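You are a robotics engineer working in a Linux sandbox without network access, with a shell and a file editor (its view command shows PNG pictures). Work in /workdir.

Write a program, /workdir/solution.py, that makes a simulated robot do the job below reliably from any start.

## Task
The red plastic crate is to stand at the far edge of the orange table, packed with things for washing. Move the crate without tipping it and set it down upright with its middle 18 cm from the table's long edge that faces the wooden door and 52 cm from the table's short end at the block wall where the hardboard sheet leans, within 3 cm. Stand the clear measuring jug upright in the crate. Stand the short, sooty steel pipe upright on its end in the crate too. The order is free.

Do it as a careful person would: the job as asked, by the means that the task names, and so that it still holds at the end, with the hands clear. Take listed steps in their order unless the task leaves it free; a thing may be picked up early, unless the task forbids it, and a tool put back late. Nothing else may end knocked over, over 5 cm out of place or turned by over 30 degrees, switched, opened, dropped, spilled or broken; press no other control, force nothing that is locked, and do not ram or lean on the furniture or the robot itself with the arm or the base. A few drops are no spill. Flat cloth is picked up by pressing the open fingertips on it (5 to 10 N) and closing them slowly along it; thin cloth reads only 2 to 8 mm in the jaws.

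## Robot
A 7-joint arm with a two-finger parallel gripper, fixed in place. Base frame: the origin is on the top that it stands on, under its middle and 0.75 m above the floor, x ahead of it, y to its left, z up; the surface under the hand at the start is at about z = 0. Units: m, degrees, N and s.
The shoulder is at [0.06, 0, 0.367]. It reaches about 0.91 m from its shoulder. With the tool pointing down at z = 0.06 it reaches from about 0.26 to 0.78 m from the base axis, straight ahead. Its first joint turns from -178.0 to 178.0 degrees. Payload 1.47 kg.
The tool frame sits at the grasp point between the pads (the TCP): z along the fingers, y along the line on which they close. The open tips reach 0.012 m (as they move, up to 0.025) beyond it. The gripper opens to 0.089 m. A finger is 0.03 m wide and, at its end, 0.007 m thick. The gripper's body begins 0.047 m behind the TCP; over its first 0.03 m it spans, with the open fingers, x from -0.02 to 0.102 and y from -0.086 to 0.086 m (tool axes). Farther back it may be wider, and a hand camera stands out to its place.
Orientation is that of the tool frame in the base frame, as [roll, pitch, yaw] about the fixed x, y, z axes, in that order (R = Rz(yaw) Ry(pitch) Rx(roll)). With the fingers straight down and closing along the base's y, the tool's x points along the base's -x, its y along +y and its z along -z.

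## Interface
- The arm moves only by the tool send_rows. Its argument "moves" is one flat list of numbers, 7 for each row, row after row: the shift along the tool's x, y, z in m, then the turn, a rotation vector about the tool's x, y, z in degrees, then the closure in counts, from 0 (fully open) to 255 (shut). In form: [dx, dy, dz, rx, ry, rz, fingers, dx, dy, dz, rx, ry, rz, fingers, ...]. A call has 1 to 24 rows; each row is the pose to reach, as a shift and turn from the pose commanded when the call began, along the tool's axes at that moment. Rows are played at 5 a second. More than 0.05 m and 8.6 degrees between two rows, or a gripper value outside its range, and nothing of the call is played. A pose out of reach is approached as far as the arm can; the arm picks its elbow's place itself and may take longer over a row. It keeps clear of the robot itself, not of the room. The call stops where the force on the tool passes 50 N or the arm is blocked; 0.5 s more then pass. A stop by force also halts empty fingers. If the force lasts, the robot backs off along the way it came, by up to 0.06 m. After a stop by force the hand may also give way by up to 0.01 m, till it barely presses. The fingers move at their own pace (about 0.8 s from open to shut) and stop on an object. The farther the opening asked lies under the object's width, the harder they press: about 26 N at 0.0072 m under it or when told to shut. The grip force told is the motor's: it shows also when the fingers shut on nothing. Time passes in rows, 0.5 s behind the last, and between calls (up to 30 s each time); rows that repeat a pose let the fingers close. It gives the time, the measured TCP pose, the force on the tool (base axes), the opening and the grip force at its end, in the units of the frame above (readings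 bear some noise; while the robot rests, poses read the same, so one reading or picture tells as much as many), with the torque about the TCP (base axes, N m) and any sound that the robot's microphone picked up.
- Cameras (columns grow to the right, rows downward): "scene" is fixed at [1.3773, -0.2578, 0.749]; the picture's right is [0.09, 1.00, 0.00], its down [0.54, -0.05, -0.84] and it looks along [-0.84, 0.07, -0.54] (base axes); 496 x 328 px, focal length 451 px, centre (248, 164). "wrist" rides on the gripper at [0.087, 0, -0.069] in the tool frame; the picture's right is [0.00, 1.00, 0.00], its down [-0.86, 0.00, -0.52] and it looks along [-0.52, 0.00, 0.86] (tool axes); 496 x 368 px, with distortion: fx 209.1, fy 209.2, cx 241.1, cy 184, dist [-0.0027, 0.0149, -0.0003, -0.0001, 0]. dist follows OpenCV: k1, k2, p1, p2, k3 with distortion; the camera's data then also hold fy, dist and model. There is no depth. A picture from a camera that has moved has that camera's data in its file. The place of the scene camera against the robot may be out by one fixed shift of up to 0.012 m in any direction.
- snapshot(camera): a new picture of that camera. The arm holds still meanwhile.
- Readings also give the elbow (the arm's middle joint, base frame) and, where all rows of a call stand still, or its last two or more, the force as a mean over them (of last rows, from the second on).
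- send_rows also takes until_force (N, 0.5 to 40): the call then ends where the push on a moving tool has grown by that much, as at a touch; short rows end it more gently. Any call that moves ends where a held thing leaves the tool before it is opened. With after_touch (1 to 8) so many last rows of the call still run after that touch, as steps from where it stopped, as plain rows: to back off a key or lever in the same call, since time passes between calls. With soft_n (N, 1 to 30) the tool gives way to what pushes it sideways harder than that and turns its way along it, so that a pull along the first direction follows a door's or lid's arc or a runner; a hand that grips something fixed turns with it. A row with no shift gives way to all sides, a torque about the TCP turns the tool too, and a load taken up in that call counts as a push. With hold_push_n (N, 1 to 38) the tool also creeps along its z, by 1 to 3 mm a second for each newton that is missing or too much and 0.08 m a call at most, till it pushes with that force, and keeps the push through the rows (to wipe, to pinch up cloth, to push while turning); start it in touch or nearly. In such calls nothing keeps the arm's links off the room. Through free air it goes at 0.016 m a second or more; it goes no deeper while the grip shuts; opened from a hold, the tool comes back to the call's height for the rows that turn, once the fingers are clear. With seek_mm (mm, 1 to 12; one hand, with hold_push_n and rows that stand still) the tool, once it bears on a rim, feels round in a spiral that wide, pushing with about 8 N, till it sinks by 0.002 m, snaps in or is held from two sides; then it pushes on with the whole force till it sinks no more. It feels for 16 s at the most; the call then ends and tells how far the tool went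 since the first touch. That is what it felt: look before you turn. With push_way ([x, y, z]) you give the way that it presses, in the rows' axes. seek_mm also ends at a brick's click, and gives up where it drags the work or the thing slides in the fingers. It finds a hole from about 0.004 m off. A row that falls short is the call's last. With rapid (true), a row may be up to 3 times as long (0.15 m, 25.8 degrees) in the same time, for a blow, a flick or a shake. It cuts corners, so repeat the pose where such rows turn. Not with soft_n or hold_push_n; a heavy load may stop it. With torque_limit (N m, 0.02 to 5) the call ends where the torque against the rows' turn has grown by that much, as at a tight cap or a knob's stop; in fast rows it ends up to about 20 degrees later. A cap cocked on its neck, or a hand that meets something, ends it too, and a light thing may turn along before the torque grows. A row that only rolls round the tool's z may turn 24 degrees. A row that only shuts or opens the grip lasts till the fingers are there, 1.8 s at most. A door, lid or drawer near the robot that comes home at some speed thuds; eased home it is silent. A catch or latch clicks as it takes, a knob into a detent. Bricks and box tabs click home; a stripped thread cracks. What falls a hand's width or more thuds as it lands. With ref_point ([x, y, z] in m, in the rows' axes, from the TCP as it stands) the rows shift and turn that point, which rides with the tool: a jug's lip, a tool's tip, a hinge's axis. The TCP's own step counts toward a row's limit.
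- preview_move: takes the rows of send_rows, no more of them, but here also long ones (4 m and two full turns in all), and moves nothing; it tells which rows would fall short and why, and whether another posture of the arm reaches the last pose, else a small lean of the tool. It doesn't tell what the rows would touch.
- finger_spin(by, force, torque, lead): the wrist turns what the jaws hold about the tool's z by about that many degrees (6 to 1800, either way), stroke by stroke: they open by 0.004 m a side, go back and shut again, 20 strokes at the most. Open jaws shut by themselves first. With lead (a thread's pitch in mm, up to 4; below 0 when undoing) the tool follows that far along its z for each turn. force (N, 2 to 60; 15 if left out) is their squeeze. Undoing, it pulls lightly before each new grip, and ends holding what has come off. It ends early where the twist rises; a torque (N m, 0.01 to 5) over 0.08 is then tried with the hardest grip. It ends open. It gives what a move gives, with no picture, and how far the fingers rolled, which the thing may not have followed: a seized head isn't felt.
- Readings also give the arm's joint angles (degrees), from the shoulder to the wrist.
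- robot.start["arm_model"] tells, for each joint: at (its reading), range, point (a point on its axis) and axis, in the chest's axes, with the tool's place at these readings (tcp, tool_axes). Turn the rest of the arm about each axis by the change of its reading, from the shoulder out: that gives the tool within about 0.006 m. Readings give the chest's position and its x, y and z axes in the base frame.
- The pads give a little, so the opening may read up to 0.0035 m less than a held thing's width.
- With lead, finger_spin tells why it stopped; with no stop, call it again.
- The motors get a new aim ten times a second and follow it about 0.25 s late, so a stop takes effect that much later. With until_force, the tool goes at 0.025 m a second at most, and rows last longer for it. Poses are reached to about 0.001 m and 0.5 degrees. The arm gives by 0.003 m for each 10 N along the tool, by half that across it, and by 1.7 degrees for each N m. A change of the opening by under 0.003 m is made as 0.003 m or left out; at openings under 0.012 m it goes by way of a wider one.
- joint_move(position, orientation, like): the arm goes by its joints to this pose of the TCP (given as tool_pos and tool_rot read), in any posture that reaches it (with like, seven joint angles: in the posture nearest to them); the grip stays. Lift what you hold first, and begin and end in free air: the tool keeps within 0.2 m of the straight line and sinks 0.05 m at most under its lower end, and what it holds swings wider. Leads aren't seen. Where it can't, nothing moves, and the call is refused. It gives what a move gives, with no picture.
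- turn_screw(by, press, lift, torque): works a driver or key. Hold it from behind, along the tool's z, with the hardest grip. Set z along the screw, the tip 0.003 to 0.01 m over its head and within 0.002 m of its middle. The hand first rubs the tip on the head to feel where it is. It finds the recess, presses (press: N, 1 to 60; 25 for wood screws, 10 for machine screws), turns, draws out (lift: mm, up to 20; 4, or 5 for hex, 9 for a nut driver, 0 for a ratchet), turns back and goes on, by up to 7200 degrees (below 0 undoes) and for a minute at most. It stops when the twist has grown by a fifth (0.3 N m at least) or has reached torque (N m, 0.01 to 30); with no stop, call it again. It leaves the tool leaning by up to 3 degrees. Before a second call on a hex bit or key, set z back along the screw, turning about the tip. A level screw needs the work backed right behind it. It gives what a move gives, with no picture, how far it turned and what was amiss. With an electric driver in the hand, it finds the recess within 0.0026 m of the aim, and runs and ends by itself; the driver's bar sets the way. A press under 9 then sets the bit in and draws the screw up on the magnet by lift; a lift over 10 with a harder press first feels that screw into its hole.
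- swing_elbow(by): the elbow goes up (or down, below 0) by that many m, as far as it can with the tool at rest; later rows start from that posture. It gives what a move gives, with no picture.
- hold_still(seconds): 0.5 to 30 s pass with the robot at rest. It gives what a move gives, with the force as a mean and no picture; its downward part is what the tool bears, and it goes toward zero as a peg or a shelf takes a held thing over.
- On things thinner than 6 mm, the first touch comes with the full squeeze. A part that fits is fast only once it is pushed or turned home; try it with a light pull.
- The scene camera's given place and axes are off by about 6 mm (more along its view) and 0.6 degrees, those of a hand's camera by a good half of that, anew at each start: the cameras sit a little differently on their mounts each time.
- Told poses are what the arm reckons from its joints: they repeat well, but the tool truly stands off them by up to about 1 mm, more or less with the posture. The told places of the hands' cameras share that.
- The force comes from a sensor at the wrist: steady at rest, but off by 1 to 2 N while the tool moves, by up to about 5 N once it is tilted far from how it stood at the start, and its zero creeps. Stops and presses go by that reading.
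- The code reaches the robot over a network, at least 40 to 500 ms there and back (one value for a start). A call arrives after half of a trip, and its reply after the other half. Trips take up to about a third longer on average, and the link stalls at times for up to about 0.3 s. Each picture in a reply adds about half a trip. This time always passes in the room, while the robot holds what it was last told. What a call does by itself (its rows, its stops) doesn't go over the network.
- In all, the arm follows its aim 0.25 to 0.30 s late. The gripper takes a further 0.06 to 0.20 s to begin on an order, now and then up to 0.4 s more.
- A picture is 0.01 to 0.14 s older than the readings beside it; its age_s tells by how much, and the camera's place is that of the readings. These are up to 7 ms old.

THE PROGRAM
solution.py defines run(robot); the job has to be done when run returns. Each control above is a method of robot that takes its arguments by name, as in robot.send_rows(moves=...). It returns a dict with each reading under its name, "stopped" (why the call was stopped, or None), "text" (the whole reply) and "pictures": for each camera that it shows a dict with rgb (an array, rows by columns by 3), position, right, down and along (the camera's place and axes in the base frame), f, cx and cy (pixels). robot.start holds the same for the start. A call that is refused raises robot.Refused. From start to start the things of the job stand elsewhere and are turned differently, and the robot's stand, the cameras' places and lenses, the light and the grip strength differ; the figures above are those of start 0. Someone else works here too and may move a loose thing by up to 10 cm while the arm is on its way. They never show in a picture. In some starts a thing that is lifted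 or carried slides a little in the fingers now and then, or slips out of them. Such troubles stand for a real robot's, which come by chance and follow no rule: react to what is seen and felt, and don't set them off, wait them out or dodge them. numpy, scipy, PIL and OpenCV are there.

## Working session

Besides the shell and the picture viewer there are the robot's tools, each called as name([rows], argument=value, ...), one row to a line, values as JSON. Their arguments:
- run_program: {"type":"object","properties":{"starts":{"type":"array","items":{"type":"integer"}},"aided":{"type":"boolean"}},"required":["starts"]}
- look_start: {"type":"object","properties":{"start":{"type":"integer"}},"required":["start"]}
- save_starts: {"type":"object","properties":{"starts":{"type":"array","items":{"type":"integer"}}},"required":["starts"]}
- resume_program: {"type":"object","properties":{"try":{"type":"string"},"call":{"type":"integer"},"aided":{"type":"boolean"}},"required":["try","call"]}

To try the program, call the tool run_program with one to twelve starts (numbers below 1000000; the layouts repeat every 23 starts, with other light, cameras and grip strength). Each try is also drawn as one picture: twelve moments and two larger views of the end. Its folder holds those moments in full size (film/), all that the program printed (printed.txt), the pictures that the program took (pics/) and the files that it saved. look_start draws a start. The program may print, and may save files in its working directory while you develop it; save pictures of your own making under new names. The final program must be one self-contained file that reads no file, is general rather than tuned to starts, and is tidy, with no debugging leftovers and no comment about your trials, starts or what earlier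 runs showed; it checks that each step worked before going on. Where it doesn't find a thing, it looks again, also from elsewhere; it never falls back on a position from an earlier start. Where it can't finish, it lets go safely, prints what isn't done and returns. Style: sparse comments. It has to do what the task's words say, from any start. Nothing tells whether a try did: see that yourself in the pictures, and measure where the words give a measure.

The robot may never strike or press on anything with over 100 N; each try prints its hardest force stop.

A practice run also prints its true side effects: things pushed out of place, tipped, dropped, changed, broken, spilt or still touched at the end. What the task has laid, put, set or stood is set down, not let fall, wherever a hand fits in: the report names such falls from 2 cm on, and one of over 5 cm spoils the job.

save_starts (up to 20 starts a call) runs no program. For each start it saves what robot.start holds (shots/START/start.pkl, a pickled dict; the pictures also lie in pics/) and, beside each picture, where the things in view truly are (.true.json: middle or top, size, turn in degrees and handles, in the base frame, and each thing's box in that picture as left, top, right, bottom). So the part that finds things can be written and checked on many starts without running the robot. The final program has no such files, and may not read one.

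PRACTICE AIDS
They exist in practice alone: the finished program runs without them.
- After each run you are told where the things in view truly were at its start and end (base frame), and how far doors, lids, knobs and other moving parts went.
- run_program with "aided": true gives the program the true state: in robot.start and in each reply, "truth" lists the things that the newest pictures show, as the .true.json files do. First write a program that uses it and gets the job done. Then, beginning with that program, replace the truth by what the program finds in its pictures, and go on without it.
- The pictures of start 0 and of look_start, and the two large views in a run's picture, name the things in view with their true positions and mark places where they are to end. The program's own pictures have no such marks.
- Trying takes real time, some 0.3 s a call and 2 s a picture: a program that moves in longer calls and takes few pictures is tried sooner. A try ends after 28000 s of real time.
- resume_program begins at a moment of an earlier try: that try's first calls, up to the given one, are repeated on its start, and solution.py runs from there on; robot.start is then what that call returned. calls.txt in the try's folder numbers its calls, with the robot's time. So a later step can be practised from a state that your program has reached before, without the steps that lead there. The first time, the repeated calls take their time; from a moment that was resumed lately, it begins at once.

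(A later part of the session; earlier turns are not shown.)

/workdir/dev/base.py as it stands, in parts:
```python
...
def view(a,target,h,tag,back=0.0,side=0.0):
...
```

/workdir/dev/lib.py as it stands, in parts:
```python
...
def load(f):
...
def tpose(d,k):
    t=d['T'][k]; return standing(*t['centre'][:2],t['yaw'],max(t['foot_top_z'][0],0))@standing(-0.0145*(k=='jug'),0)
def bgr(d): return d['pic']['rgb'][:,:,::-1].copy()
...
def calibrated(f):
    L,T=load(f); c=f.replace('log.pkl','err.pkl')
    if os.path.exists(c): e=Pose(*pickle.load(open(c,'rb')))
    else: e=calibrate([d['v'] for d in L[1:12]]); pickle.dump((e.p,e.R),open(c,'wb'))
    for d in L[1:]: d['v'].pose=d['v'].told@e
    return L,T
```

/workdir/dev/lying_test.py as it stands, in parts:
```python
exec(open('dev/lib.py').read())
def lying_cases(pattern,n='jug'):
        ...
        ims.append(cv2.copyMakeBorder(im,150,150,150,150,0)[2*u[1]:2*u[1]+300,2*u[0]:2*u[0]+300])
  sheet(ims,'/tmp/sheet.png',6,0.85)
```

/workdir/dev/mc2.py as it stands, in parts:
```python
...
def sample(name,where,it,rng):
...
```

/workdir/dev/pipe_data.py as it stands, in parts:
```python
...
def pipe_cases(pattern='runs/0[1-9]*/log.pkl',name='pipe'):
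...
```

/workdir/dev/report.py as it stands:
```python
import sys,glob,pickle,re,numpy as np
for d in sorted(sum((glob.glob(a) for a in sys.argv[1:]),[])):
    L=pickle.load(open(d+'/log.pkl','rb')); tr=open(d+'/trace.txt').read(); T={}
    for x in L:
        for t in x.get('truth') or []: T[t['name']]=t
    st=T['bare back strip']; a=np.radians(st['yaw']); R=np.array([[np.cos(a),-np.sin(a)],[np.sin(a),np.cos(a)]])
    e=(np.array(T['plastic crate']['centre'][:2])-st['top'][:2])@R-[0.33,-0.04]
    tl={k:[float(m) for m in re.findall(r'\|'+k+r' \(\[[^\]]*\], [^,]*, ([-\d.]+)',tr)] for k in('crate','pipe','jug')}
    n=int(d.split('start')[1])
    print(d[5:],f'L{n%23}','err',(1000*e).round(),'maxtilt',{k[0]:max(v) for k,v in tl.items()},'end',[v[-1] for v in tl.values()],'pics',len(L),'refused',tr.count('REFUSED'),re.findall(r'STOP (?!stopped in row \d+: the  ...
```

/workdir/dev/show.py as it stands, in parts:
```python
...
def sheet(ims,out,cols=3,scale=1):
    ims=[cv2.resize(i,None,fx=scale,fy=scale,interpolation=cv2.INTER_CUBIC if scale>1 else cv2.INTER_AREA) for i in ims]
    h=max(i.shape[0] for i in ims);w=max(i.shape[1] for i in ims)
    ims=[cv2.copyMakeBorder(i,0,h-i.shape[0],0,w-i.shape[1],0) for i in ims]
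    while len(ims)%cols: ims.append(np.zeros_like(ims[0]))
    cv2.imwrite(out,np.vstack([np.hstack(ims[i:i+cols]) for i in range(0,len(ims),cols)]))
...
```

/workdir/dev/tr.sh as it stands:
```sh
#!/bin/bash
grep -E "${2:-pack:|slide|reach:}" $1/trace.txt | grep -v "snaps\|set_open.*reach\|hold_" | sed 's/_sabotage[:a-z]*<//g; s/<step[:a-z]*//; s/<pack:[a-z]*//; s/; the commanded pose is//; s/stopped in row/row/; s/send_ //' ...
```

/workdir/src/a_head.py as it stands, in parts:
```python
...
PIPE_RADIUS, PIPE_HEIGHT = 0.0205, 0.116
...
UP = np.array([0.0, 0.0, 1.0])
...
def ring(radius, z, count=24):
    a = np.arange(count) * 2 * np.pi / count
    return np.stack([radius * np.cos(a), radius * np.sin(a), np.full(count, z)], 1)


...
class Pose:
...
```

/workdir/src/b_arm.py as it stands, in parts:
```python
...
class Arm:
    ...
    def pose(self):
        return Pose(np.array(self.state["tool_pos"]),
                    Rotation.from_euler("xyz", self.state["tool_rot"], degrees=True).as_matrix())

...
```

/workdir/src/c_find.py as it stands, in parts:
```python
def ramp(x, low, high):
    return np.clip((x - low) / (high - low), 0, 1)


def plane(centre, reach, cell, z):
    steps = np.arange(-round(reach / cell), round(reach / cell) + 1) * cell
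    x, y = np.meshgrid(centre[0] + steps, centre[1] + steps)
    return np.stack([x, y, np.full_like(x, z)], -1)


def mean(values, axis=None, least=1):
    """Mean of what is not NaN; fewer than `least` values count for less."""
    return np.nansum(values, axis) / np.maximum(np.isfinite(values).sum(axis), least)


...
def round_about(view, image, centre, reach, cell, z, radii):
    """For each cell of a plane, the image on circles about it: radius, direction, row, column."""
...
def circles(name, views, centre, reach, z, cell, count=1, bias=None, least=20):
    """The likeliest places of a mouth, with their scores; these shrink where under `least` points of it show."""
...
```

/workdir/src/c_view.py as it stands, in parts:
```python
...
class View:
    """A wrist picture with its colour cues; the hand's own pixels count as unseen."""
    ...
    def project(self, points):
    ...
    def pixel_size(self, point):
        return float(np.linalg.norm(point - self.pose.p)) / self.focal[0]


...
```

```bash
cd /workdir; python dev/report.py 'runs/024*'
```

```text
024_start242 L12 err [-3. -8.] maxtilt {'c': 3.0, 'p': 1.0, 'j': 2.0} end [0.0, 0.0, 0.0] pics 34 refused 0 [] []
024_start243 L13 err [  2. -10.] maxtilt {'c': 6.0, 'p': 0.0, 'j': 1.0} end [0.0, 0.0, 0.0] pics 34 refused 0 [] []
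024_start244 L14 err [-1. -3.] maxtilt {'c': 3.0, 'p': 1.0, 'j': 1.0} end [0.0, 0.0, 0.0] pics 39 refused 0 [] []
024_start245 L15 err [ 4. -9.] maxtilt {'c': 2.0, 'p': 1.0, 'j': 86.0} end [0.0, 0.0, 86.0] pics 99 refused 0 ['stopped in row 14: the held thing left the tool; the command'] []
024_start246 L16 err [-5. -6.] maxtilt {'c': 3.0, 'p': 0.0, 'j': 1.0} end [0.0, 0.0, 0.0] pics 46 refused 0 [] []
024_start247 L17 err [ 0. -9.] maxtilt {'c': 2.0, 'p': 0.0, 'j': 7.0} end [0.0, 0.0, 0.0] pics 34 refused 0 [] []
024_start248 L18 err [-3. -6.] maxtilt {'c': 3.0, 'p': 1.0, 'j': 3.0} end [0.0, 0.0, 0.0] pics 40 refused 0 [] []
024_start249 L19 err [-2. -6.] maxtilt {'c': 2.0, 'p': 1.0, 'j': 1.0} end [0.0, 0.0, 0.0] pics 114 refused 4 [] []
024_start250 L20 err [-2. -8.] maxtilt {'c': 2.0, 'p': 0.0, 'j': 3.0} end [0.0, 0.0, 0.0] pics 34 refused 0 [] []
024_start251 L21 err [ 5. -4.] maxtilt {'c': 3.0, 'p': 1.0, 'j': 2.0} end [0.0, 0.0, 0.0] pics 40 refused 0 [] []
024_start252 L22 err [ 4. -6.] maxtilt {'c': 3.0, 'p': 0.0, 'j': 2.0} end [0.0, 0.0, 0.0] pics 39 refused 0 [] []
```

```bash
cd /workdir; dev/tr.sh runs/024_start249 "pipe" 200 | sed -n 1,48p; grep snaps runs/024_start249/trace.txt | grep pipe | head -24 | cut -c1-160
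```

```text
1 set_opening<look_round<survey t2 [0.4588, 0.0604, 0.2644] F[-0.1, 0.0, 0.0] o0.0887 |crate ([0.556, 0.351, 0.085], 0.0, 0, 0.0) |jug ([0.193, -0.344, 0.073], 96.0, 0, 0.0) |pipe ([0.214, 0.187, 0.05
32 joint travel<look_at<locate:pipe t69 [0.1698, 0.2216, 0.3653] F[-0.2, 0.3, 0.1] o0.0887
34 joint travel<move_crate t73 [0.5607, 0.2061, 0.2896] F[-0.4, 0.3, 0.0] o0.0887
43 set_opening<move_crate t90 [0.5592, 0.2071, 0.1254] F[-1.0, 1.6, 0.2] o0.0107 |crate ([0.556, 0.349, 0.085], 0.0, 0, 0.0)
44 move_crate<_run_code t91 [0.5596, 0.2055, 0.1279] F[-1.0, 0.3, -5.6] o0.0099 |crate ([0.556, 0.348, 0.086], 0.0, 1, 0.0)
45 move_crate<_run_code t92 [0.5603, 0.207, 0.1322] F[-0.6, 0.1, -9.0] o0.0113 |crate ([0.557, 0.349, 0.088], 0.0, 1, 0.0)
46 move_crate<_run_code t94 [0.5598, 0.2059, 0.1379] F[-0.1, 1.0, -10.1] o0.0145 |crate ([0.557, 0.348, 0.091], 0.0, 2, 0.0)
47 move_crate<_run_code t96 [0.5605, 0.2083, 0.1374] F[-0.6, 0.4, -10.2] o0.0159 |crate ([0.558, 0.351, 0.091], 0.0, 2, 0.0)
48 move_crate<_run_code t97 [0.5604, 0.2052, 0.1389] F[0.1, -0.3, -10.5] o0.0159 |crate ([0.558, 0.349, 0.099], -1.0, 1, 0.012)
49 move_crate<_run_code t98 [0.5592, 0.2069, 0.1431] F[-0.4, -0.3, -10.2] o0.0159 |crate ([0.555, 0.352, 0.105], 0.0, 1, 0.016)
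51 move_crate<_run_code t112 [0.5585, -0.0584, 0.1434] F[-0.2, -0.1, -10.2] o0.0159 |crate ([0.556, 0.086, 0.104], 0.0, 1, 0.016)
52 move_crate<_run_code t122 [0.5581, -0.3009, 0.1445] F[-0.2, 0.0, -10.1] o0.0159 |crate ([0.555, -0.156, 0.105], 0.0, 1, 0.017)
54 move_crate<_run_code t128 [0.558, -0.3018, 0.1267] F[1.0, -0.2, -8.2] o0.0165 STOP row 13: the force on the tool changed by as much as was ask |crate ([0.554, -0.157, 0.087], 0.0, 1, 0.0)
55 move_crate<_run_code t130 [0.5587, -0.3011, 0.1279] F[1.8, 0.2, -1.6] o0.0099 |crate ([0.555, -0.158, 0.085], 0.0, 0, 0.0)
57 release:crate<move_crate:crate t135 [0.5576, -0.3019, 0.2116] F[-0.1, 0.1, 0.2] o0.0447
91 joint travel<look_at<locate:pipe t200 [0.1714, 0.2227, 0.3654] F[-0.1, 0.0, 0.4] o0.0328
93 joint travel t204 [0.2519, 0.2306, 0.2902] F[-0.1, 0.0, 0.1] o0.0328
96 feel_to<reach:pipe t213 [0.2138, 0.1864, 0.1747] F[-0.1, 0.1, 0.1] o0.0829
98 feel_to<reach:pipe t215 [0.2155, 0.1862, 0.1403] F[-0.2, -0.1, 0.3] o0.0829
100 feel_to<reach:pipe t219 [0.2182, 0.1872, 0.0842] F[0.0, -0.2, 0.2] o0.0829
102 set_opening t223 [0.2178, 0.1871, 0.0844] F[-0.2, 0.4, 0.2] o0.0415 |pipe ([0.216, 0.185, 0.058], -144.0, 0, 0.0)
103 pack:pipe<_run_code t225 [0.218, 0.1871, 0.1136] F[-0.2, 0.1, -0.6] o0.0415 |pipe ([0.216, 0.185, 0.087], -144.0, 0, 0.029)
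105 pack:pipe<_run_code t233 [0.5831, -0.0227, 0.2938] F[-0.1, 0.0, -0.5] o0.0415 |pipe ([0.582, -0.025, 0.267], -110.0, 1, 0.209)
106 pack:pipe<_run_code t235 [0.6305, -0.2351, 0.2933] F[-0.1, 0.0, -0.4] o0.0415 |pipe ([0.63, -0.237, 0.267], -96.0, 1, 0.208)
108 pack:pipe<_run_code t238 [0.6296, -0.2344, 0.1264] F[-0.2, -0.1, -0.3] o0.0415 |pipe ([0.629, -0.237, 0.1], -96.0, 0, 0.041)
109 feel_to<set_down:pipe t242 [0.6302, -0.2348, 0.0966] F[-0.1, 0.0, 0.8] o0.0415 STOP row 18: the force on the tool changed by as much as was ask |pipe ([0.63, -0.237, 0.07], -96.0, 0, 0.012)
110 feel_to<set_down:pipe t244 [0.6299, -0.2349, 0.0966] F[-0.3, -0.3, 1.0] o0.0415 STOP row 3: the force on the tool changed by as much as was aske |pipe ([0.629, -0.237, 0.07], -96.0, 0, 0.012)
111 set_opening<release:pipe t246 [0.6299, -0.2349, 0.0966] F[-0.1, -0.2, 0.5] o0.0629
112 release:pipe t248 [0.6296, -0.2343, 0.1646] F[0.1, 0.0, 0.4] o0.0629
113 rise<release:pipe t249 [0.63, -0.234, 0.2903] F[-0.1, 0.0, 0.5] o0.0629
118 joint travel<look_at<locate:pipe t257 [0.5774, -0.2134, 0.365] F[0.3, -0.2, 0.7] o0.0629
120 joint travel<look_at<locate:pipe t261 [0.4792, -0.2972, 0.3517] F[0.1, 0.0, 0.8] o0.0629
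122 joint travel<look_at<find_fallen:pipe t265 [0.7655, -0.1095, 0.3249] F[-0.2, 0.0, 0.6] o0.0629
124 joint travel<look_at<find_fallen:pipe t268 [0.6875, -0.2159, 0.312] F[0.1, -0.2, 0.6] o0.0629
126 joint travel<look_at<find_fallen:pipe t273 [0.7235, 0.0153, 0.3113] F[0.1, -0.2, 0.6] o0.0629
128 set_opening<look_round<guesses:pipe t276 [0.7234, 0.0148, 0.3115] F[0.1, -0.2, 0.4] o0.0887
143 joint travel<look_at<locate:pipe t301 [0.5811, -0.216, 0.3653] F[0.1, -0.1, 0.4] o0.0887
145 joint travel<look_at<locate:pipe t304 [0.4786, -0.3016, 0.3511] F[0.2, -0.2, 0.7] o0.0887
147 joint travel<look_at<find_fallen:pipe t308 [0.7657, -0.1091, 0.3247] F[0.0, -0.2, 0.5] o0.0887
149 joint travel<look_at<find_fallen:pipe t311 [0.6874, -0.216, 0.3119] F[0.3, -0.3, 0.7] o0.0887
151 joint travel<look_at<find_fallen:pipe t316 [0.723, 0.0152, 0.3116] F[0.3, -0.3, 0.5] o0.0887
153 joint travel<look_at<locate:pipe t321 [-0.0264, -0.3752, 0.3646] F[0.1, -0.3, 0.3] o0.0887
155 joint travel t323 [-0.0435, -0.4256, 0.2898] F[0.2, -0.6, 0.4] o0.0887
162 joint travel<look_at<locate:pipe t335 [-0.0289, -0.3705, 0.366] F[0.2, -0.3, 0.3] o0.0835
164 joint travel t338 [-0.0437, -0.4254, 0.2901] F[0.3, -0.3, 0.5] o0.0835
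167 feel_to<reach:pipe t345 [-0.0437, -0.4248, 0.1743] F[0.2, -0.5, 0.4] o0.0835
169 feel_to<reach:pipe t348 [-0.0439, -0.4258, 0.1398] F[0.2, -0.5, 0.4] o0.0835
171 feel_to<reach:pipe t351 [-0.0443, -0.4257, 0.0848] F[0.3, -0.5, 0.3] o0.0835
33 snaps look_at<locate:pipe<step:pipe #14
92 snaps look_at<locate:pipe<step:pipe #26
95 snaps still_there:pipe<reach:pipe<pack:pipe #27
97 snaps still_there:pipe<reach:pipe<pack:pipe #28
99 snaps still_there:pipe<reach:pipe<pack:pipe #29
107 snaps pack:pipe<step:pipe<_run_code #30
119 snaps look_at<locate:pipe<step:pipe #33
121 snaps look_at<locate:pipe<step:pipe #34
123 snaps look_at<find_fallen:pipe<locate:pipe #35
125 snaps look_at<find_fallen:pipe<locate:pipe #36
127 snaps look_at<find_fallen:pipe<locate:pipe #37
130 snaps look_round<look_round<guesses:pipe #38
132 snaps look_round<look_round<guesses:pipe #39
134 snaps look_round<look_round<guesses:pipe #40
136 snaps look_round<look_round<guesses:pipe #41
138 snaps look_round<look_round<guesses:pipe #42
140 snaps look_round<look_round<guesses:pipe #43
142 snaps look_round<look_round<guesses:pipe #44
144 snaps look_at<locate:pipe<step:pipe #45
146 snaps look_at<locate:pipe<step:pipe #46
148 snaps look_at<find_fallen:pipe<locate:pipe #47
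150 snaps look_at<find_fallen:pipe<locate:pipe #48
152 snaps look_at<find_fallen:pipe<locate:pipe #49
154 snaps look_at<locate:pipe<step:pipe #50
```

```bash
cd /workdir; dev/tr.sh runs/024_start245 "pack:jug|set_down:jug|release:jug|reach:jug" 230 | head -14; echo; dev/tr.sh runs/024_start248 "move_crate|release:crate" 200 | head -50
```

```text
58 joint travel t118 [0.6412, -0.3406, 0.2894] F[-0.1, -0.3, 0.2] o0.0448
61 feel_to<reach:jug t125 [0.6829, -0.3678, 0.2117] F[0.1, 0.1, 0.4] o0.0489
63 feel_to<reach:jug t128 [0.6863, -0.3701, 0.1766] F[-0.1, -0.3, 0.3] o0.0489
65 feel_to<reach:jug t131 [0.69, -0.3722, 0.1221] F[0.1, 0.0, 0.1] o0.0489
67 set_opening t135 [0.6897, -0.372, 0.1217] F[-0.1, 0.0, 0.0] o0.0056 |jug ([0.723, -0.414, 0.073], -142.0, 0, 0.0)
68 pack:jug<_run_code t137 [0.6897, -0.3719, 0.1521] F[-0.2, -0.1, -1.9] o0.0056 |jug ([0.723, -0.414, 0.104], -142.0, 1, 0.03)
70 pack:jug<_run_code t142 [0.7095, -0.2332, 0.3315] F[-0.1, -0.1, -0.3] o0.0 STOP row 14: the held thing left the toolheard: thud |crate ([0.764, -0.049, 0.085], 90.0, 0, 0.0) |jug ([0.776, -0.447, 0.066], -131.0, 69, -0.052)
71 set_opening<release:jug t145 [0.7095, -0.2332, 0.3314] F[-0.1, -0.2, 0.1] o0.0328 |jug ([0.798, -0.459, 0.048], -139.0, 86, -0.049)
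72 release:jug t146 [0.704, -0.2302, 0.3981] F[-0.1, -0.1, -0.3] o0.0328

31 joint travel<move_crate t65 [0.5873, -0.0646, 0.2898] F[-0.1, 0.0, 0.0] o0.0888
34 feel_to<reach:crate<move_crate t71 [0.5884, -0.0643, 0.2364] F[0.1, -0.3, 0.2] o0.054
36 feel_to<reach:crate<move_crate t74 [0.5874, -0.0641, 0.201] F[0.1, 0.1, 0.0] o0.054
38 feel_to<reach:crate<move_crate t79 [0.5884, -0.0637, 0.1258] F[-0.2, -0.1, 0.2] o0.054
40 set_opening<move_crate t84 [0.5879, -0.0636, 0.1255] F[-1.2, 0.0, -0.1] o0.0104
41 move_crate<_run_code t85 [0.588, -0.0637, 0.1283] F[-1.4, -0.3, -5.5] o0.01 |crate ([0.446, -0.066, 0.086], 90.0, 1, 0.0)
42 move_crate<_run_code t86 [0.5883, -0.0642, 0.133] F[0.3, 0.1, -9.3] o0.0107 |crate ([0.446, -0.066, 0.089], 90.0, 1, 0.0)
43 move_crate<_run_code t88 [0.5873, -0.0638, 0.1347] F[0.0, -0.2, -9.3] o0.0129 |crate ([0.445, -0.067, 0.089], 90.0, 2, 0.0)
44 move_crate<_run_code t89 [0.5882, -0.0647, 0.1371] F[-0.1, -0.2, -10.0] o0.0152 |crate ([0.446, -0.067, 0.091], 90.0, 2, 0.0)
45 move_crate<_run_code t91 [0.5877, -0.0637, 0.1386] F[-0.2, 0.1, -10.5] o0.0163 |crate ([0.444, -0.066, 0.095], 90.0, 1, 0.008)
46 move_crate<_run_code t92 [0.589, -0.0629, 0.1436] F[0.0, 0.7, -10.2] o0.0163 |crate ([0.445, -0.065, 0.103], 90.0, 1, 0.016)
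48 move_crate<_run_code t101 [0.7214, -0.0564, 0.1393] F[-0.2, 0.7, -10.6] o0.0163 |crate ([0.577, -0.059, 0.1], 90.0, 1, 0.012)
50 move_crate<_run_code t105 [0.7217, -0.057, 0.1404] F[-0.2, -0.1, -10.3] o0.0163
51 move_crate<_run_code t107 [0.7156, -0.0572, 0.1393] F[0.3, -0.5, -7.8] o0.0115 |crate ([0.574, -0.06, 0.091], 90.0, 2, 0.0)
52 set_opening<release:crate<move_crate:crate t109 [0.7143, -0.057, 0.1385] F[-0.2, 0.1, 0.1] o0.0444 |crate ([0.573, -0.06, 0.085], 90.0, 0, 0.0)
53 release:crate<move_crate:crate t111 [0.7163, -0.0581, 0.2258] F[0.0, -0.3, -0.1] o0.0444
54 rise<release:crate<move_crate:crate t112 [0.7162, -0.0577, 0.2889] F[-0.4, 0.0, -0.9] o0.0444
61 joint travel<move_crate t125 [0.4297, -0.0576, 0.2899] F[0.0, -0.4, -0.1] o0.0444
64 feel_to<reach:crate<move_crate t131 [0.4299, -0.0571, 0.236] F[-0.3, 0.0, -0.1] o0.0544
66 feel_to<reach:crate<move_crate t133 [0.4294, -0.0581, 0.2007] F[-0.2, -0.5, -0.1] o0.0544
68 feel_to<reach:crate<move_crate t138 [0.4295, -0.0583, 0.1268] F[0.0, 0.0, -0.1] o0.0544
70 set_opening<move_crate t142 [0.4298, -0.0582, 0.127] F[0.2, 0.2, 0.0] o0.01
71 move_crate<_run_code t144 [0.4285, -0.0572, 0.1271] F[0.4, 0.2, -3.9] o0.01 |crate ([0.572, -0.059, 0.085], 90.0, 0, 0.0)
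72 move_crate<_run_code t145 [0.4297, -0.0584, 0.132] F[0.0, 0.2, -9.4] o0.0107 |crate ([0.573, -0.061, 0.087], 90.0, 1, 0.0)
73 move_crate<_run_code t146 [0.4296, -0.0575, 0.1354] F[-0.5, -0.5, -9.6] o0.0133 |crate ([0.572, -0.06, 0.089], 90.0, 2, 0.0)
74 move_crate<_run_code t148 [0.4298, -0.0591, 0.1363] F[-0.5, 0.1, -9.5] o0.0155 |crate ([0.573, -0.061, 0.089], 90.0, 2, 0.0)
75 move_crate<_run_code t149 [0.4277, -0.0592, 0.136] F[-0.3, 0.0, -10.5] o0.0166 |crate ([0.572, -0.061, 0.092], 90.0, 0, 0.006)
76 move_crate<_run_code t151 [0.4286, -0.0579, 0.1447] F[-0.4, -0.3, -10.3] o0.0166 |crate ([0.574, -0.061, 0.104], 90.0, 1, 0.015)
78 move_crate<_run_code t161 [0.6108, -0.0431, 0.1484] F[-1.7, -0.4, -7.9] o0.0185 |crate ([0.753, -0.045, 0.094], 90.0, 2, 0.002)
80 move_crate<_run_code t167 [0.611, -0.0435, 0.1346] F[-0.4, -0.1, -6.7] o0.0178 STOP row 11: the force on the tool changed by as much as was ask |crate ([0.756, -0.046, 0.085], 90.0, 0, 0.0)
81 move_crate<_run_code t169 [0.6129, -0.0434, 0.1367] F[0.4, -0.1, -0.5] o0.01 |crate ([0.757, -0.046, 0.085], 90.0, 0, 0.0)
82 set_opening<release:crate<move_crate:crate t171 [0.6126, -0.0433, 0.1328] F[-0.1, -0.4, -0.2] o0.0448
83 release:crate<move_crate:crate t173 [0.6127, -0.0433, 0.2203] F[0.3, 0.0, -0.3] o0.0448
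84 rise<release:crate<move_crate:crate t174 [0.612, -0.0424, 0.2881] F[0.1, -0.2, -0.2] o0.0448
```

```bash
cd /workdir; sed -n 46,53p runs/024_start248/trace.txt | cut -c1-260; sed -n 47,54p runs/024_start248/calls.txt | cut -c1-300;  dev/tr.sh runs/024_start251 "move_crate|release:crate" 200 | sed -n 10,17p
cat > /tmp/s.py <<'E'
exec(open('dev/lib.py').read())
L,T=calibrated('runs/024_start249/log.pkl')
ims=[]
for i in [33,34,45,46,50,36]:
    im=bgr(L[i]); cv2.putText(im,str(i),(5,20),0,0.7,(255,255,0),2); ims.append(im)
    v=L[i]['v']
    print(i,circles('pipe',[v],np.array([0.629,-0.237,0]),0.15,0.012,0.002,2))
sheet(ims,'/tmp/sheet.png',3,1.0)
E
python /tmp/s.py | grep -v "^  " | cut -c1-120
```

```text
46 send_ move_crate<step:pipe<_run_code t92 [0.589, -0.0629, 0.1436] F[0.0, 0.7, -10.2] o0.0163 |crate ([0.445, -0.065, 0.103], 90.0, 1, 0.016)
47 hold_ force<bears:crate<move_crate t94 [0.5889, -0.0634, 0.1434] F[-0.5, -0.1, -10.6] o0.0163 |crate ([0.445, -0.066, 0.103], 90.0, 1, 0.016)
48 send_ move_crate<step:pipe<_run_code t101 [0.7214, -0.0564, 0.1393] F[-0.2, 0.7, -10.6] o0.0163 |crate ([0.577, -0.059, 0.1], 90.0, 1, 0.012)
49 hold_ force<bears:crate<move_crate t103 [0.7217, -0.057, 0.1404] F[-0.1, 0.0, -10.1] o0.0163 |crate ([0.577, -0.059, 0.1], 90.0, 1, 0.013)
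50 send_ move_crate<step:pipe<_run_code t105 [0.7217, -0.057, 0.1404] F[-0.2, -0.1, -10.3] o0.0163
51 send_ move_crate<step:pipe<_run_code t107 [0.7156, -0.0572, 0.1393] F[0.3, -0.5, -7.8] o0.0115 |crate ([0.574, -0.06, 0.091], 90.0, 2, 0.0)
52 send_ set_opening<release:crate<move_crate:crate t109 [0.7143, -0.057, 0.1385] F[-0.2, 0.1, 0.1] o0.0444 |crate ([0.573, -0.06, 0.085], 90.0, 0, 0.0)
53 send_ release:crate<move_crate:crate<step:pipe t111 [0.7163, -0.0581, 0.2258] F[0.0, -0.3, -0.1] o0.0444
47 94.1 s hold_still
48 101.0 s send_rows
49 103.4 s hold_still
50 104.6 s send_rows
51 106.6 s send_rows
52 108.8 s send_rows
53 110.8 s send_rows
54 112.1 s send_rows
45 move_crate<_run_code t91 [0.5919, -0.072, 0.1381] F[0.1, 0.3, -11.2] o0.0165 |crate ([0.447, -0.073, 0.097], 90.0, 0, 0.011)
46 move_crate<_run_code t93 [0.5917, -0.0714, 0.1439] F[0.0, 0.4, -10.5] o0.0165 |crate ([0.447, -0.072, 0.104], 90.0, 1, 0.016)
48 move_crate<_run_code t102 [0.7288, -0.0465, 0.1428] F[0.7, 0.5, -10.6] o0.0165 |crate ([0.585, -0.048, 0.1], 90.0, 0, 0.013)
50 move_crate<_run_code t108 [0.7342, -0.0454, 0.1264] F[0.6, 0.8, -9.3] o0.016 STOP row 11: the force on the tool changed by as much as was ask |crate ([0.59, -0.047, 0.085], 90.0, 0, 0.0)
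51 move_crate<_run_code t110 [0.7294, -0.0459, 0.1271] F[1.4, 0.3, -4.1] o0.01 |crate ([0.586, -0.047, 0.085], 90.0, 0, 0.0)
52 set_opening<release:crate<move_crate:crate t114 [0.7306, -0.0456, 0.127] F[0.0, 0.8, -0.4] o0.044 |crate ([0.589, -0.047, 0.085], 90.0, 0, 0.0)
53 release:crate<move_crate:crate t117 [0.7308, -0.0452, 0.2111] F[0.5, 0.8, -0.1] o0.044
54 rise<release:crate<move_crate:crate t118 [0.73, -0.0453, 0.2897] F[0.2, 0.6, -0.4] o0.044
33 [(0.4317362147730141, Pose(p=array([ 0.723, -0.335,  0.012]), R=array([[ 1., -0.,  0.],
34 [(0.6277074110762468, Pose(p=array([ 0.629, -0.237,  0.012]), R=array([[ 1., -0.,  0.],
45 [(0.4633550674750211, Pose(p=array([ 0.727, -0.335,  0.012]), R=array([[ 1., -0.,  0.],
46 [(0.611072085464529, Pose(p=array([ 0.629, -0.237,  0.012]), R=array([[ 1., -0.,  0.],
50 [(0.0, Pose(p=array([ 0.479, -0.387,  0.012]), R=array([[ 1., -0.,  0.],
36 [(0.3681160894532998, Pose(p=array([ 0.631, -0.237,  0.012]), R=array([[ 1., -0.,  0.],
```

View /tmp/sheet.png

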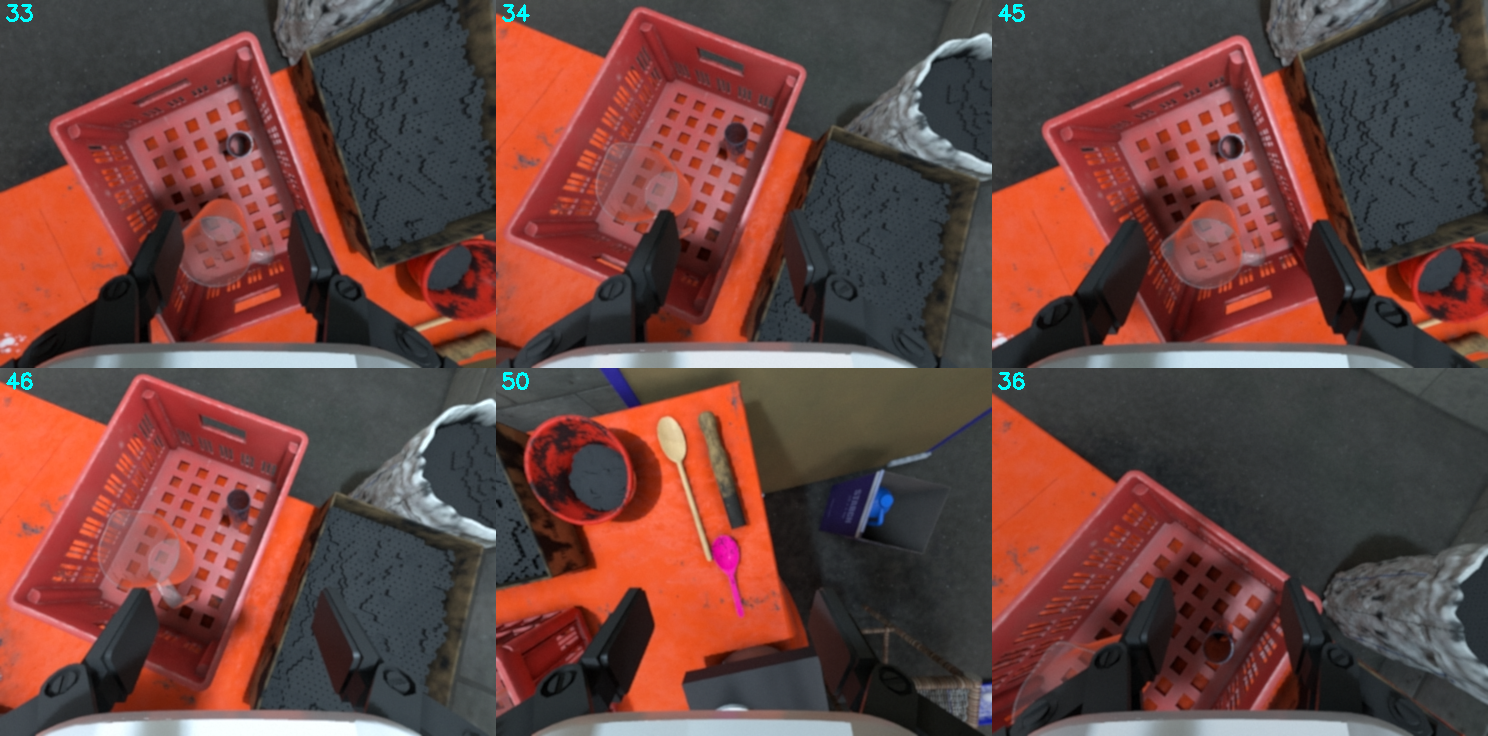

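```bash
cd /workdir; cat dev/pipe_bench.py; ls -d runs/*/log.pkl | wc -l; ls runs/*/log.pkl | cut -d/ -f2 | cut -c1-3 | uniq -c; du -sh runs; df -h /workdir | tail -1
```

```text
exec(open('dev/pipe_data.py').read().split("if __name__")[0])
import collections
def feats(view,centre,reach,cell,z):
    gap=max(0.004,1.6*view.pixel_size(centre)); Z=z+PIPE_HEIGHT
    mid,inner,outer=round_about(view,view.light,centre,reach,cell,Z,(0.006,PIPE_RADIUS-gap-0.001,PIPE_RADIUS+gap))
    around=ramp(mean(round_about(view,view.reddish,centre,reach,cell,Z,(PIPE_RADIUS+2*gap,))[0],0),0.3,0.6)
    rim,out=round_about(view,view.haze,centre,reach,cell,Z,(PIPE_RADIUS-0.001,PIPE_RADIUS+gap))
    step=ramp(np.log((outer+0.05)/(inner+0.05)),0.2,1.0)
    step2=ramp(np.log((outer+0.05)/(inner+0.05)),0.15,0.7)
    grey=np.clip((rim-out)/0.15,-1,1)
    b1=ramp(mean(mid,0),0.28,0.16); b2=ramp(mean(mid,0),0.4,0.25); b3=ramp(mean(inner,0),0.35,0.22)
    F=[b1*step,b2*step,b3*step,b3*step2,b3*grey,b3*(step+grey)/2,b3*(step2+grey)/2,b3*np.minimum(step2,grey)]
    return np.array([mean(f*around,0,12) for f in F])
names='cur b2 b3 b3s2 grey mix mix2 min'.split()
S=collections.defaultdict(list); tags=collections.defaultdict(list)
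for tag,k,v,tp in pipe_cases():
    F=feats(v,tp.p,0.15,0.002,tp.p[2]); r=np.linalg.norm((plane(tp.p,0.15,0.002,0)-tp.p)[...,:2],axis=-1)
    S[k].append([F[:,r<0.008].max(1),F[:,r>0.03].max(1),F[:,r>0.09].max(1)]); tags[k].append(tag)
for k,a in S.items():
    a=np.array(a); print(k,len(a))
    for j,w in enumerate(names): print('  %5s'%w,'true',np.percentile(a[:,0,j],[0,5,50]).round(2),'false',np.percentile(a[:,1,j],[50,95,100]).round(2),'far',np.percentile(a[:,2,j],[50,100]).round(2),'margin',np.percentile(a[:,0,j]-a[:,1,j],[0,5]).round(2),tags[k][(a[:,0,j]-a[:,1,j]).argmin()])
82
      1 005
      1 006
      1 007
      3 008
      2 010
      8 011
      2 012
     12 013
      6 014
      8 015
      8 017
      3 018
      1 019
      1 020
      1 021
      1 022
     12 023
     11 024
3.8G	runs
/dev/vda        252G  5.2G   76G   7% /
```

```bash
cd /workdir; cat dev/pipe_data.py; cat dev/raw.py | head -30; cat > dev/pipe_set.py <<'E'
exec(open('dev/lib.py').read())
cases=[]
for f in sorted(glob.glob('runs/01[34]*/log.pkl')+glob.glob('runs/02[3-9]*/log.pkl')):
    try: L,T=calibrated(f)
    except Exception as e: print(f,e); continue
    k=0
    for i,d in enumerate(L[1:],1):
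        t=d['T']['pipe']
        if not t or t.get('tilt',0)>3 or t['foot_top_z'][0]>0.02 or 'pipe' not in d['vis']: continue
        if d['p'][2]<0.3 or d['p'][2]>0.52: continue
        tp=tpose(d,'pipe'); v=d['v']; uv,ah=v.project(tp(np.array([[0,0,0.116],[0,0,0]])))
        if not np.isfinite(v.sample(v.light,tp(ring(0.028,0.116)))).all(): continue
        s=v.pose.p-tp.p-0.116*UP; ang=np.degrees(np.arctan2(np.hypot(*s[:2]),s[2]))
        if ang>42: continue
        k+=1
        if k>9: break
        cases.append(dict(tag=f[5:-8]+f'#{i}',pic=d['pic'],p=d['p'],R=d['R'],o=d['opening'],cam=(v.pose.p,v.pose.R),at=tp.p,ang=ang,crate=tp.p[2]>0.005))
pickle.dump(cases,open('/tmp/pipe_cases.pkl','wb')); print(len(cases),sum(c['crate'] for c in cases))
E
timeout 550 python dev/pipe_set.py
```

```text
exec(open('/workdir/dev/raw.py').read())
def pipe_cases(pattern='runs/0[1-9]*/log.pkl',name='pipe'):
    for f in sorted(glob.glob(pattern)):
        try: L,T=calibrated(f)
        except Exception as e: continue
        if not L[0].get('truth'): continue
        for i,d in enumerate(L[1:],1):
            k,n=kind(d)
            if n!=name or k not in('top','high','near','around') or name not in d['vis'] or d['T'][name].get('tilt',0)>5: continue
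            tp=tpose(d,n); v=d['v']
            if np.linalg.norm(v.project(tp.p+[0,0,.116])[0]-v.centre)>190: continue
            yield f[5:-8]+f'#{i}',k+' in'*int(tp.p[2]>0.005),v,tp
    if name=='pipe':
        R=rawload('runs/016_start200'); keys=sorted(R)
        e=calibrate([View(*R[i],0.089) for i in keys[1:12]])
        for i in [102,119,138,140]:
            x=View(*R[i],0.05); x.pose=x.told@e
            yield f'016_start200#{i}','top in',x,standing(0.488,-0.186,0,0.012)
if __name__=='__main__' and sys.argv[1:]==['sheet']:
    ims={}; seen=set()
    for tag,k,v,tp in pipe_cases():
        if not k.startswith('top') or (tag.split('#')[0],k) in seen: continue
        seen.add((tag.split('#')[0],k))
        c=plane(tp.p,0.05,0.001,tp.p[2]+PIPE_HEIGHT)
        im=np.nan_to_num(np.stack([v.sample(v.rgb[...,j],c) for j in (2,1,0)],-1)).astype(np.uint8).copy()
        s=circles('pipe',[v],tp.p,0.008,tp.p[2],0.001)[0][0]
        cv2.putText(im,f'{s:.2f} '+tag.split('start')[1].split('#')[0],(2,10),0,0.35,(255,255,255),1)
        ims.setdefault(k,[]).append(im)
    a=ims['top']+ims['top in']
    while len(a)%12: a.append(a[0]*0)
    cv2.imwrite('/tmp/sheet.png',np.vstack([np.hstack(a[i:i+12]) for i in range(0,len(a),12)]))
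import json
exec(open('/workdir/dev/lib.py').read())
def rawload(d):
    out={}
    P=lambda f:dict(json.load(open(f[:-4]+'.json')),rgb=cv2.imread(f)[:,:,::-1].copy())
    mount=Pose(np.array([0.087,0,-0.069]),Rotation.from_matrix(np.array([[0,1,0],[-0.8572,0,-0.515],[-0.515,0,0.8572]]).T).as_matrix())
    for f in sorted(glob.glob(d+'/pics/*_wrist.png')):
        i=int(os.path.basename(f)[:3]); p=P(f)
        out[i]=(p,camera_pose(p)@mount.inverse())
    return out
329 127
```

```bash
cd /workdir; cat > dev/pipe_cases.py <<'E'
exec(open('dev/lib.py').read())
C=pickle.load(open('/tmp/pipe_cases.pkl','rb'))
for c in C:
    c['v']=View(c['pic'],Pose(c['p'],c['R']),c['o']); c['v'].pose=Pose(*c['cam'])
E
cat > /tmp/s.py <<'E'
exec(open('dev/pipe_cases.py').read())
for c in C: c['s']=circles('pipe',[c['v']],c['at'],0.008,c['at'][2],0.001)[0][0]
C.sort(key=lambda c:c['s'])
print(np.percentile([c['s'] for c in C],[0,2,5,10,25,50]))
ims=[]
for c in C[:40]:
    v=c['v']; cells=plane(c['at'],0.07,0.001,c['at'][2]+0.116)
    im=np.nan_to_num(np.stack([v.sample(v.rgb[...,j],cells) for j in (2,1,0)],-1)).astype(np.uint8).copy()
    cv2.putText(im,f"{c['s']:.2f} {c['tag'].split('start')[1]} a{c['ang']:.0f}",(2,10),0,0.38,(255,255,255),1); ims.append(im)
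sheet(ims,'/tmp/sheet.png',10,1.0)
E
timeout 550 python /tmp/s.py
```

```text
[0.365 0.568 0.61  0.712 0.786 0.954]
```

View /tmp/sheet.png

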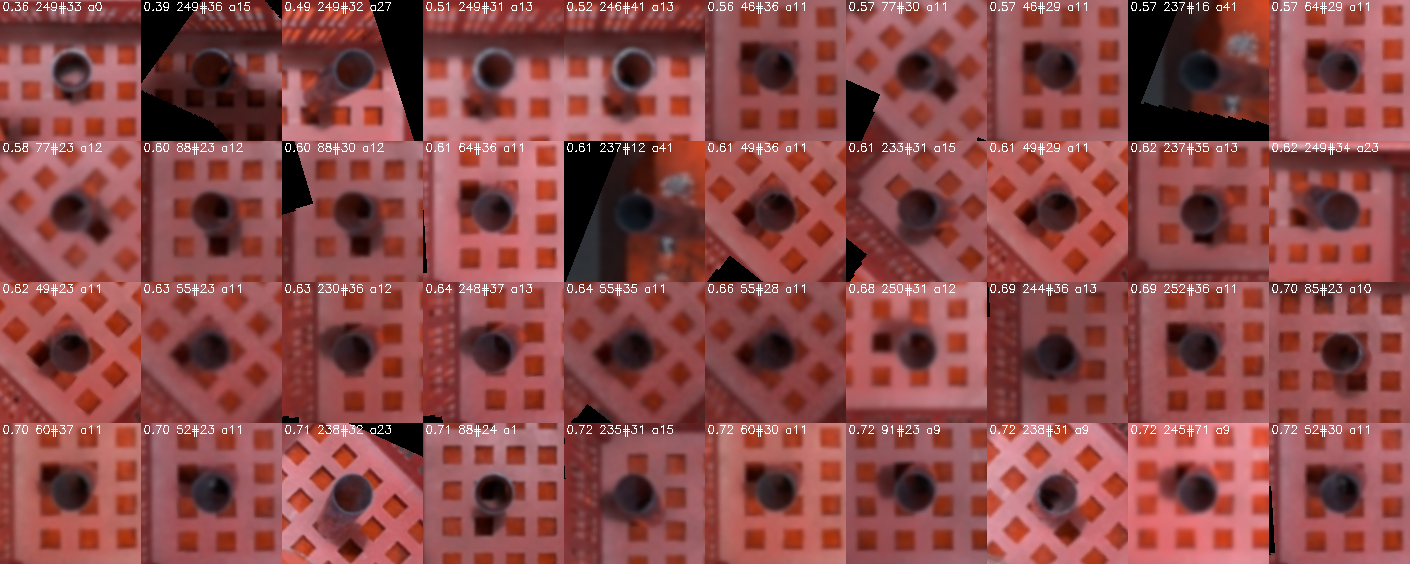

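```bash
cd /workdir; cat > dev/pipe_bench2.py <<'E'
exec(open('dev/pipe_cases.py').read())
def feats(view,centre,reach,cell,z):
    gap=max(0.004,1.6*view.pixel_size(centre)); Z=z+PIPE_HEIGHT
    mid,inner,outer=round_about(view,view.light,centre,reach,cell,Z,(0.006,PIPE_RADIUS-gap-0.001,PIPE_RADIUS+gap))
    around=ramp(mean(round_about(view,view.reddish,centre,reach,cell,Z,(PIPE_RADIUS+2*gap,))[0],0),0.3,0.6)
    r,g,b=np.moveaxis(view.rgb,-1,0); L=np.percentile(r[view.reddish>0.5],85)
    chroma=((r-g)/L).astype(np.float32); ratio=(g/(r+4)).astype(np.float32)
    cin,crim,cout=round_about(view,chroma,centre,reach,cell,Z,(PIPE_RADIUS-gap-0.001,PIPE_RADIUS-0.0015,PIPE_RADIUS+gap))
    gin,grim,gout=round_about(view,ratio,centre,reach,cell,Z,(PIPE_RADIUS-gap-0.001,PIPE_RADIUS-0.0015,PIPE_RADIUS+gap))
    step=ramp(np.log((outer+0.05)/(inner+0.05)),0.2,1.0)
    step2=ramp(np.log((outer+0.05)/(inner+0.05)),0.1,0.6)
    cstep=ramp(np.log((np.maximum(cout,0)+0.03)/(np.maximum(crim,0)+0.03)),0.2,0.8)
    grey=ramp(grim-gout,0.03,0.15)
    b2=ramp(mean(mid,0),0.4,0.25); b3=ramp(mean(inner,0),0.55,0.4); b4=ramp(mean(crim,0),0.2,0.12)
    F=[b2*step,b3*step2,b3*cstep,b3*grey,b3*np.minimum(step2,cstep),b3*np.minimum(step2,grey),b3*(step+cstep)/2,b3*b4*(step2+cstep)/2,b3*(step+grey)/2,b3*b4*step2*cstep,b3*(step2+grey+cstep)/3]
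    return np.array([mean(f*around,0,20) for f in F])
names='cur s2 c grey min_sc min_sg mix_sc mixb4 mix_sg prod all'.split()
S={0:[],1:[]}; tags={0:[],1:[]}
for c in C[::1]:
    if not c['crate'] and len(S[0])>len(S[1])+25: continue
    v=c['v']; F=feats(v,c['at'],0.2,0.002,c['at'][2]); r=np.linalg.norm((plane(c['at'],0.2,0.002,0)-c['at'])[...,:2],axis=-1)
    S[c['crate']].append([F[:,r<0.008].max(1),F[:,r>0.03].max(1),F[:,r>0.09].max(1)]); tags[c['crate']].append(c['tag'])
for k,a in S.items():
    a=np.array(a); print(k,len(a))
    for j,w in enumerate(names): print('  %6s'%w,'true',np.percentile(a[:,0,j],[0,5,50]).round(2),'false',np.percentile(a[:,1,j],[50,95,100]).round(2),'far',np.percentile(a[:,2,j],[50,100]).round(2),'margin',np.percentile(a[:,0,j]-a[:,1,j],[0,5]).round(2),tags[k][(a[:,0,j]-a[:,1,j]).argmin()])
L,T=calibrated('runs/024_start249/log.pkl'); print('rammer',feats(L[50]['v'],np.array([-0.044,-0.425,0]),0.1,0.002,0).max((1,2)).round(2))
E
timeout 570 python dev/pipe_bench2.py
```

```text
0 151
     cur true [0.59 0.88 0.99] false [0.32 0.47 0.73] far [0.31 0.73] margin [0.18 0.47] 023_start237#12
      s2 true [0.83 0.99 1.  ] false [0.49 0.63 0.78] far [0.46 0.78] margin [0.22 0.36] 014_start77#11
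       c true [0.54 0.64 0.88] false [0.4  0.53 0.57] far [0.39 0.57] margin [0.07 0.19] 023_start232#20
    grey true [0.14 0.33 0.64] false [0.46 0.6  0.8 ] far [0.46 0.8 ] margin [-0.36 -0.15] 023_start232#20
  min_sc true [0.53 0.62 0.88] false [0.31 0.47 0.55] far [0.3  0.55] margin [0.13 0.22] 023_start232#20
  min_sg true [0.14 0.33 0.63] false [0.32 0.4  0.75] far [0.32 0.75] margin [-0.22 -0.03] 023_start232#20
  mix_sc true [0.64 0.77 0.93] false [0.31 0.48 0.6 ] far [0.29 0.6 ] margin [0.27 0.32] 023_start235#14
   mixb4 true [0.   0.   0.76] false [0.35 0.5  0.63] far [0.34 0.63] margin [-0.51 -0.49] 023_start233#14
  mix_sg true [0.53 0.57 0.79] false [0.35 0.42 0.73] far [0.34 0.73] margin [0.03 0.19] 014_start77#11
    prod true [0.   0.   0.68] false [0.26 0.46 0.55] far [0.25 0.55] margin [-0.47 -0.45] 023_start232#20
     all true [0.58 0.62 0.81] false [0.4  0.49 0.67] far [0.37 0.67] margin [0.11 0.22] 014_start77#11
1 127
     cur true [0.35 0.55 0.75] false [0.21 0.46 0.62] far [0.21 0.62] margin [-0.08  0.2 ] 024_start249#33
      s2 true [0.6  0.78 0.86] false [0.48 0.64 0.77] far [0.46 0.77] margin [-0.03  0.19] 024_start249#32
       c true [0.41 0.57 0.84] false [0.21 0.51 0.65] far [0.2  0.65] margin [0.07 0.23] 024_start250#31
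    grey true [0.35 0.49 0.69] false [0.3  0.58 0.65] far [0.3  0.65] margin [-0.09  0.08] 014_start47#23
  min_sc true [0.38 0.52 0.74] false [0.16 0.37 0.6 ] far [0.16 0.6 ] margin [0.16 0.26] 023_start230#38
  min_sg true [0.21 0.33 0.55] false [0.12 0.37 0.53] far [0.12 0.53] margin [-0.   0.1] 024_start248#39
  mix_sc true [0.45 0.57 0.79] false [0.19 0.42 0.6 ] far [0.19 0.6 ] margin [0.22 0.27] 014_start88#30
   mixb4 true [0.26 0.37 0.81] false [0.15 0.45 0.6 ] far [0.13 0.6 ] margin [-0.07  0.12] 014_start88#23
  mix_sg true [0.48 0.55 0.72] false [0.2  0.41 0.58] far [0.19 0.58] margin [0.15 0.22] 024_start248#39
    prod true [0.17 0.27 0.7 ] false [0.1  0.37 0.6 ] far [0.1 0.6] margin [-0.07  0.16] 013_start49#24
     all true [0.52 0.61 0.79] false [0.23 0.45 0.59] far [0.22 0.59] margin [0.21 0.26] 024_start248#39
rammer [0.59 0.79 0.5  0.5  0.47 0.45 0.52 0.11 0.49 0.09 0.55]
```

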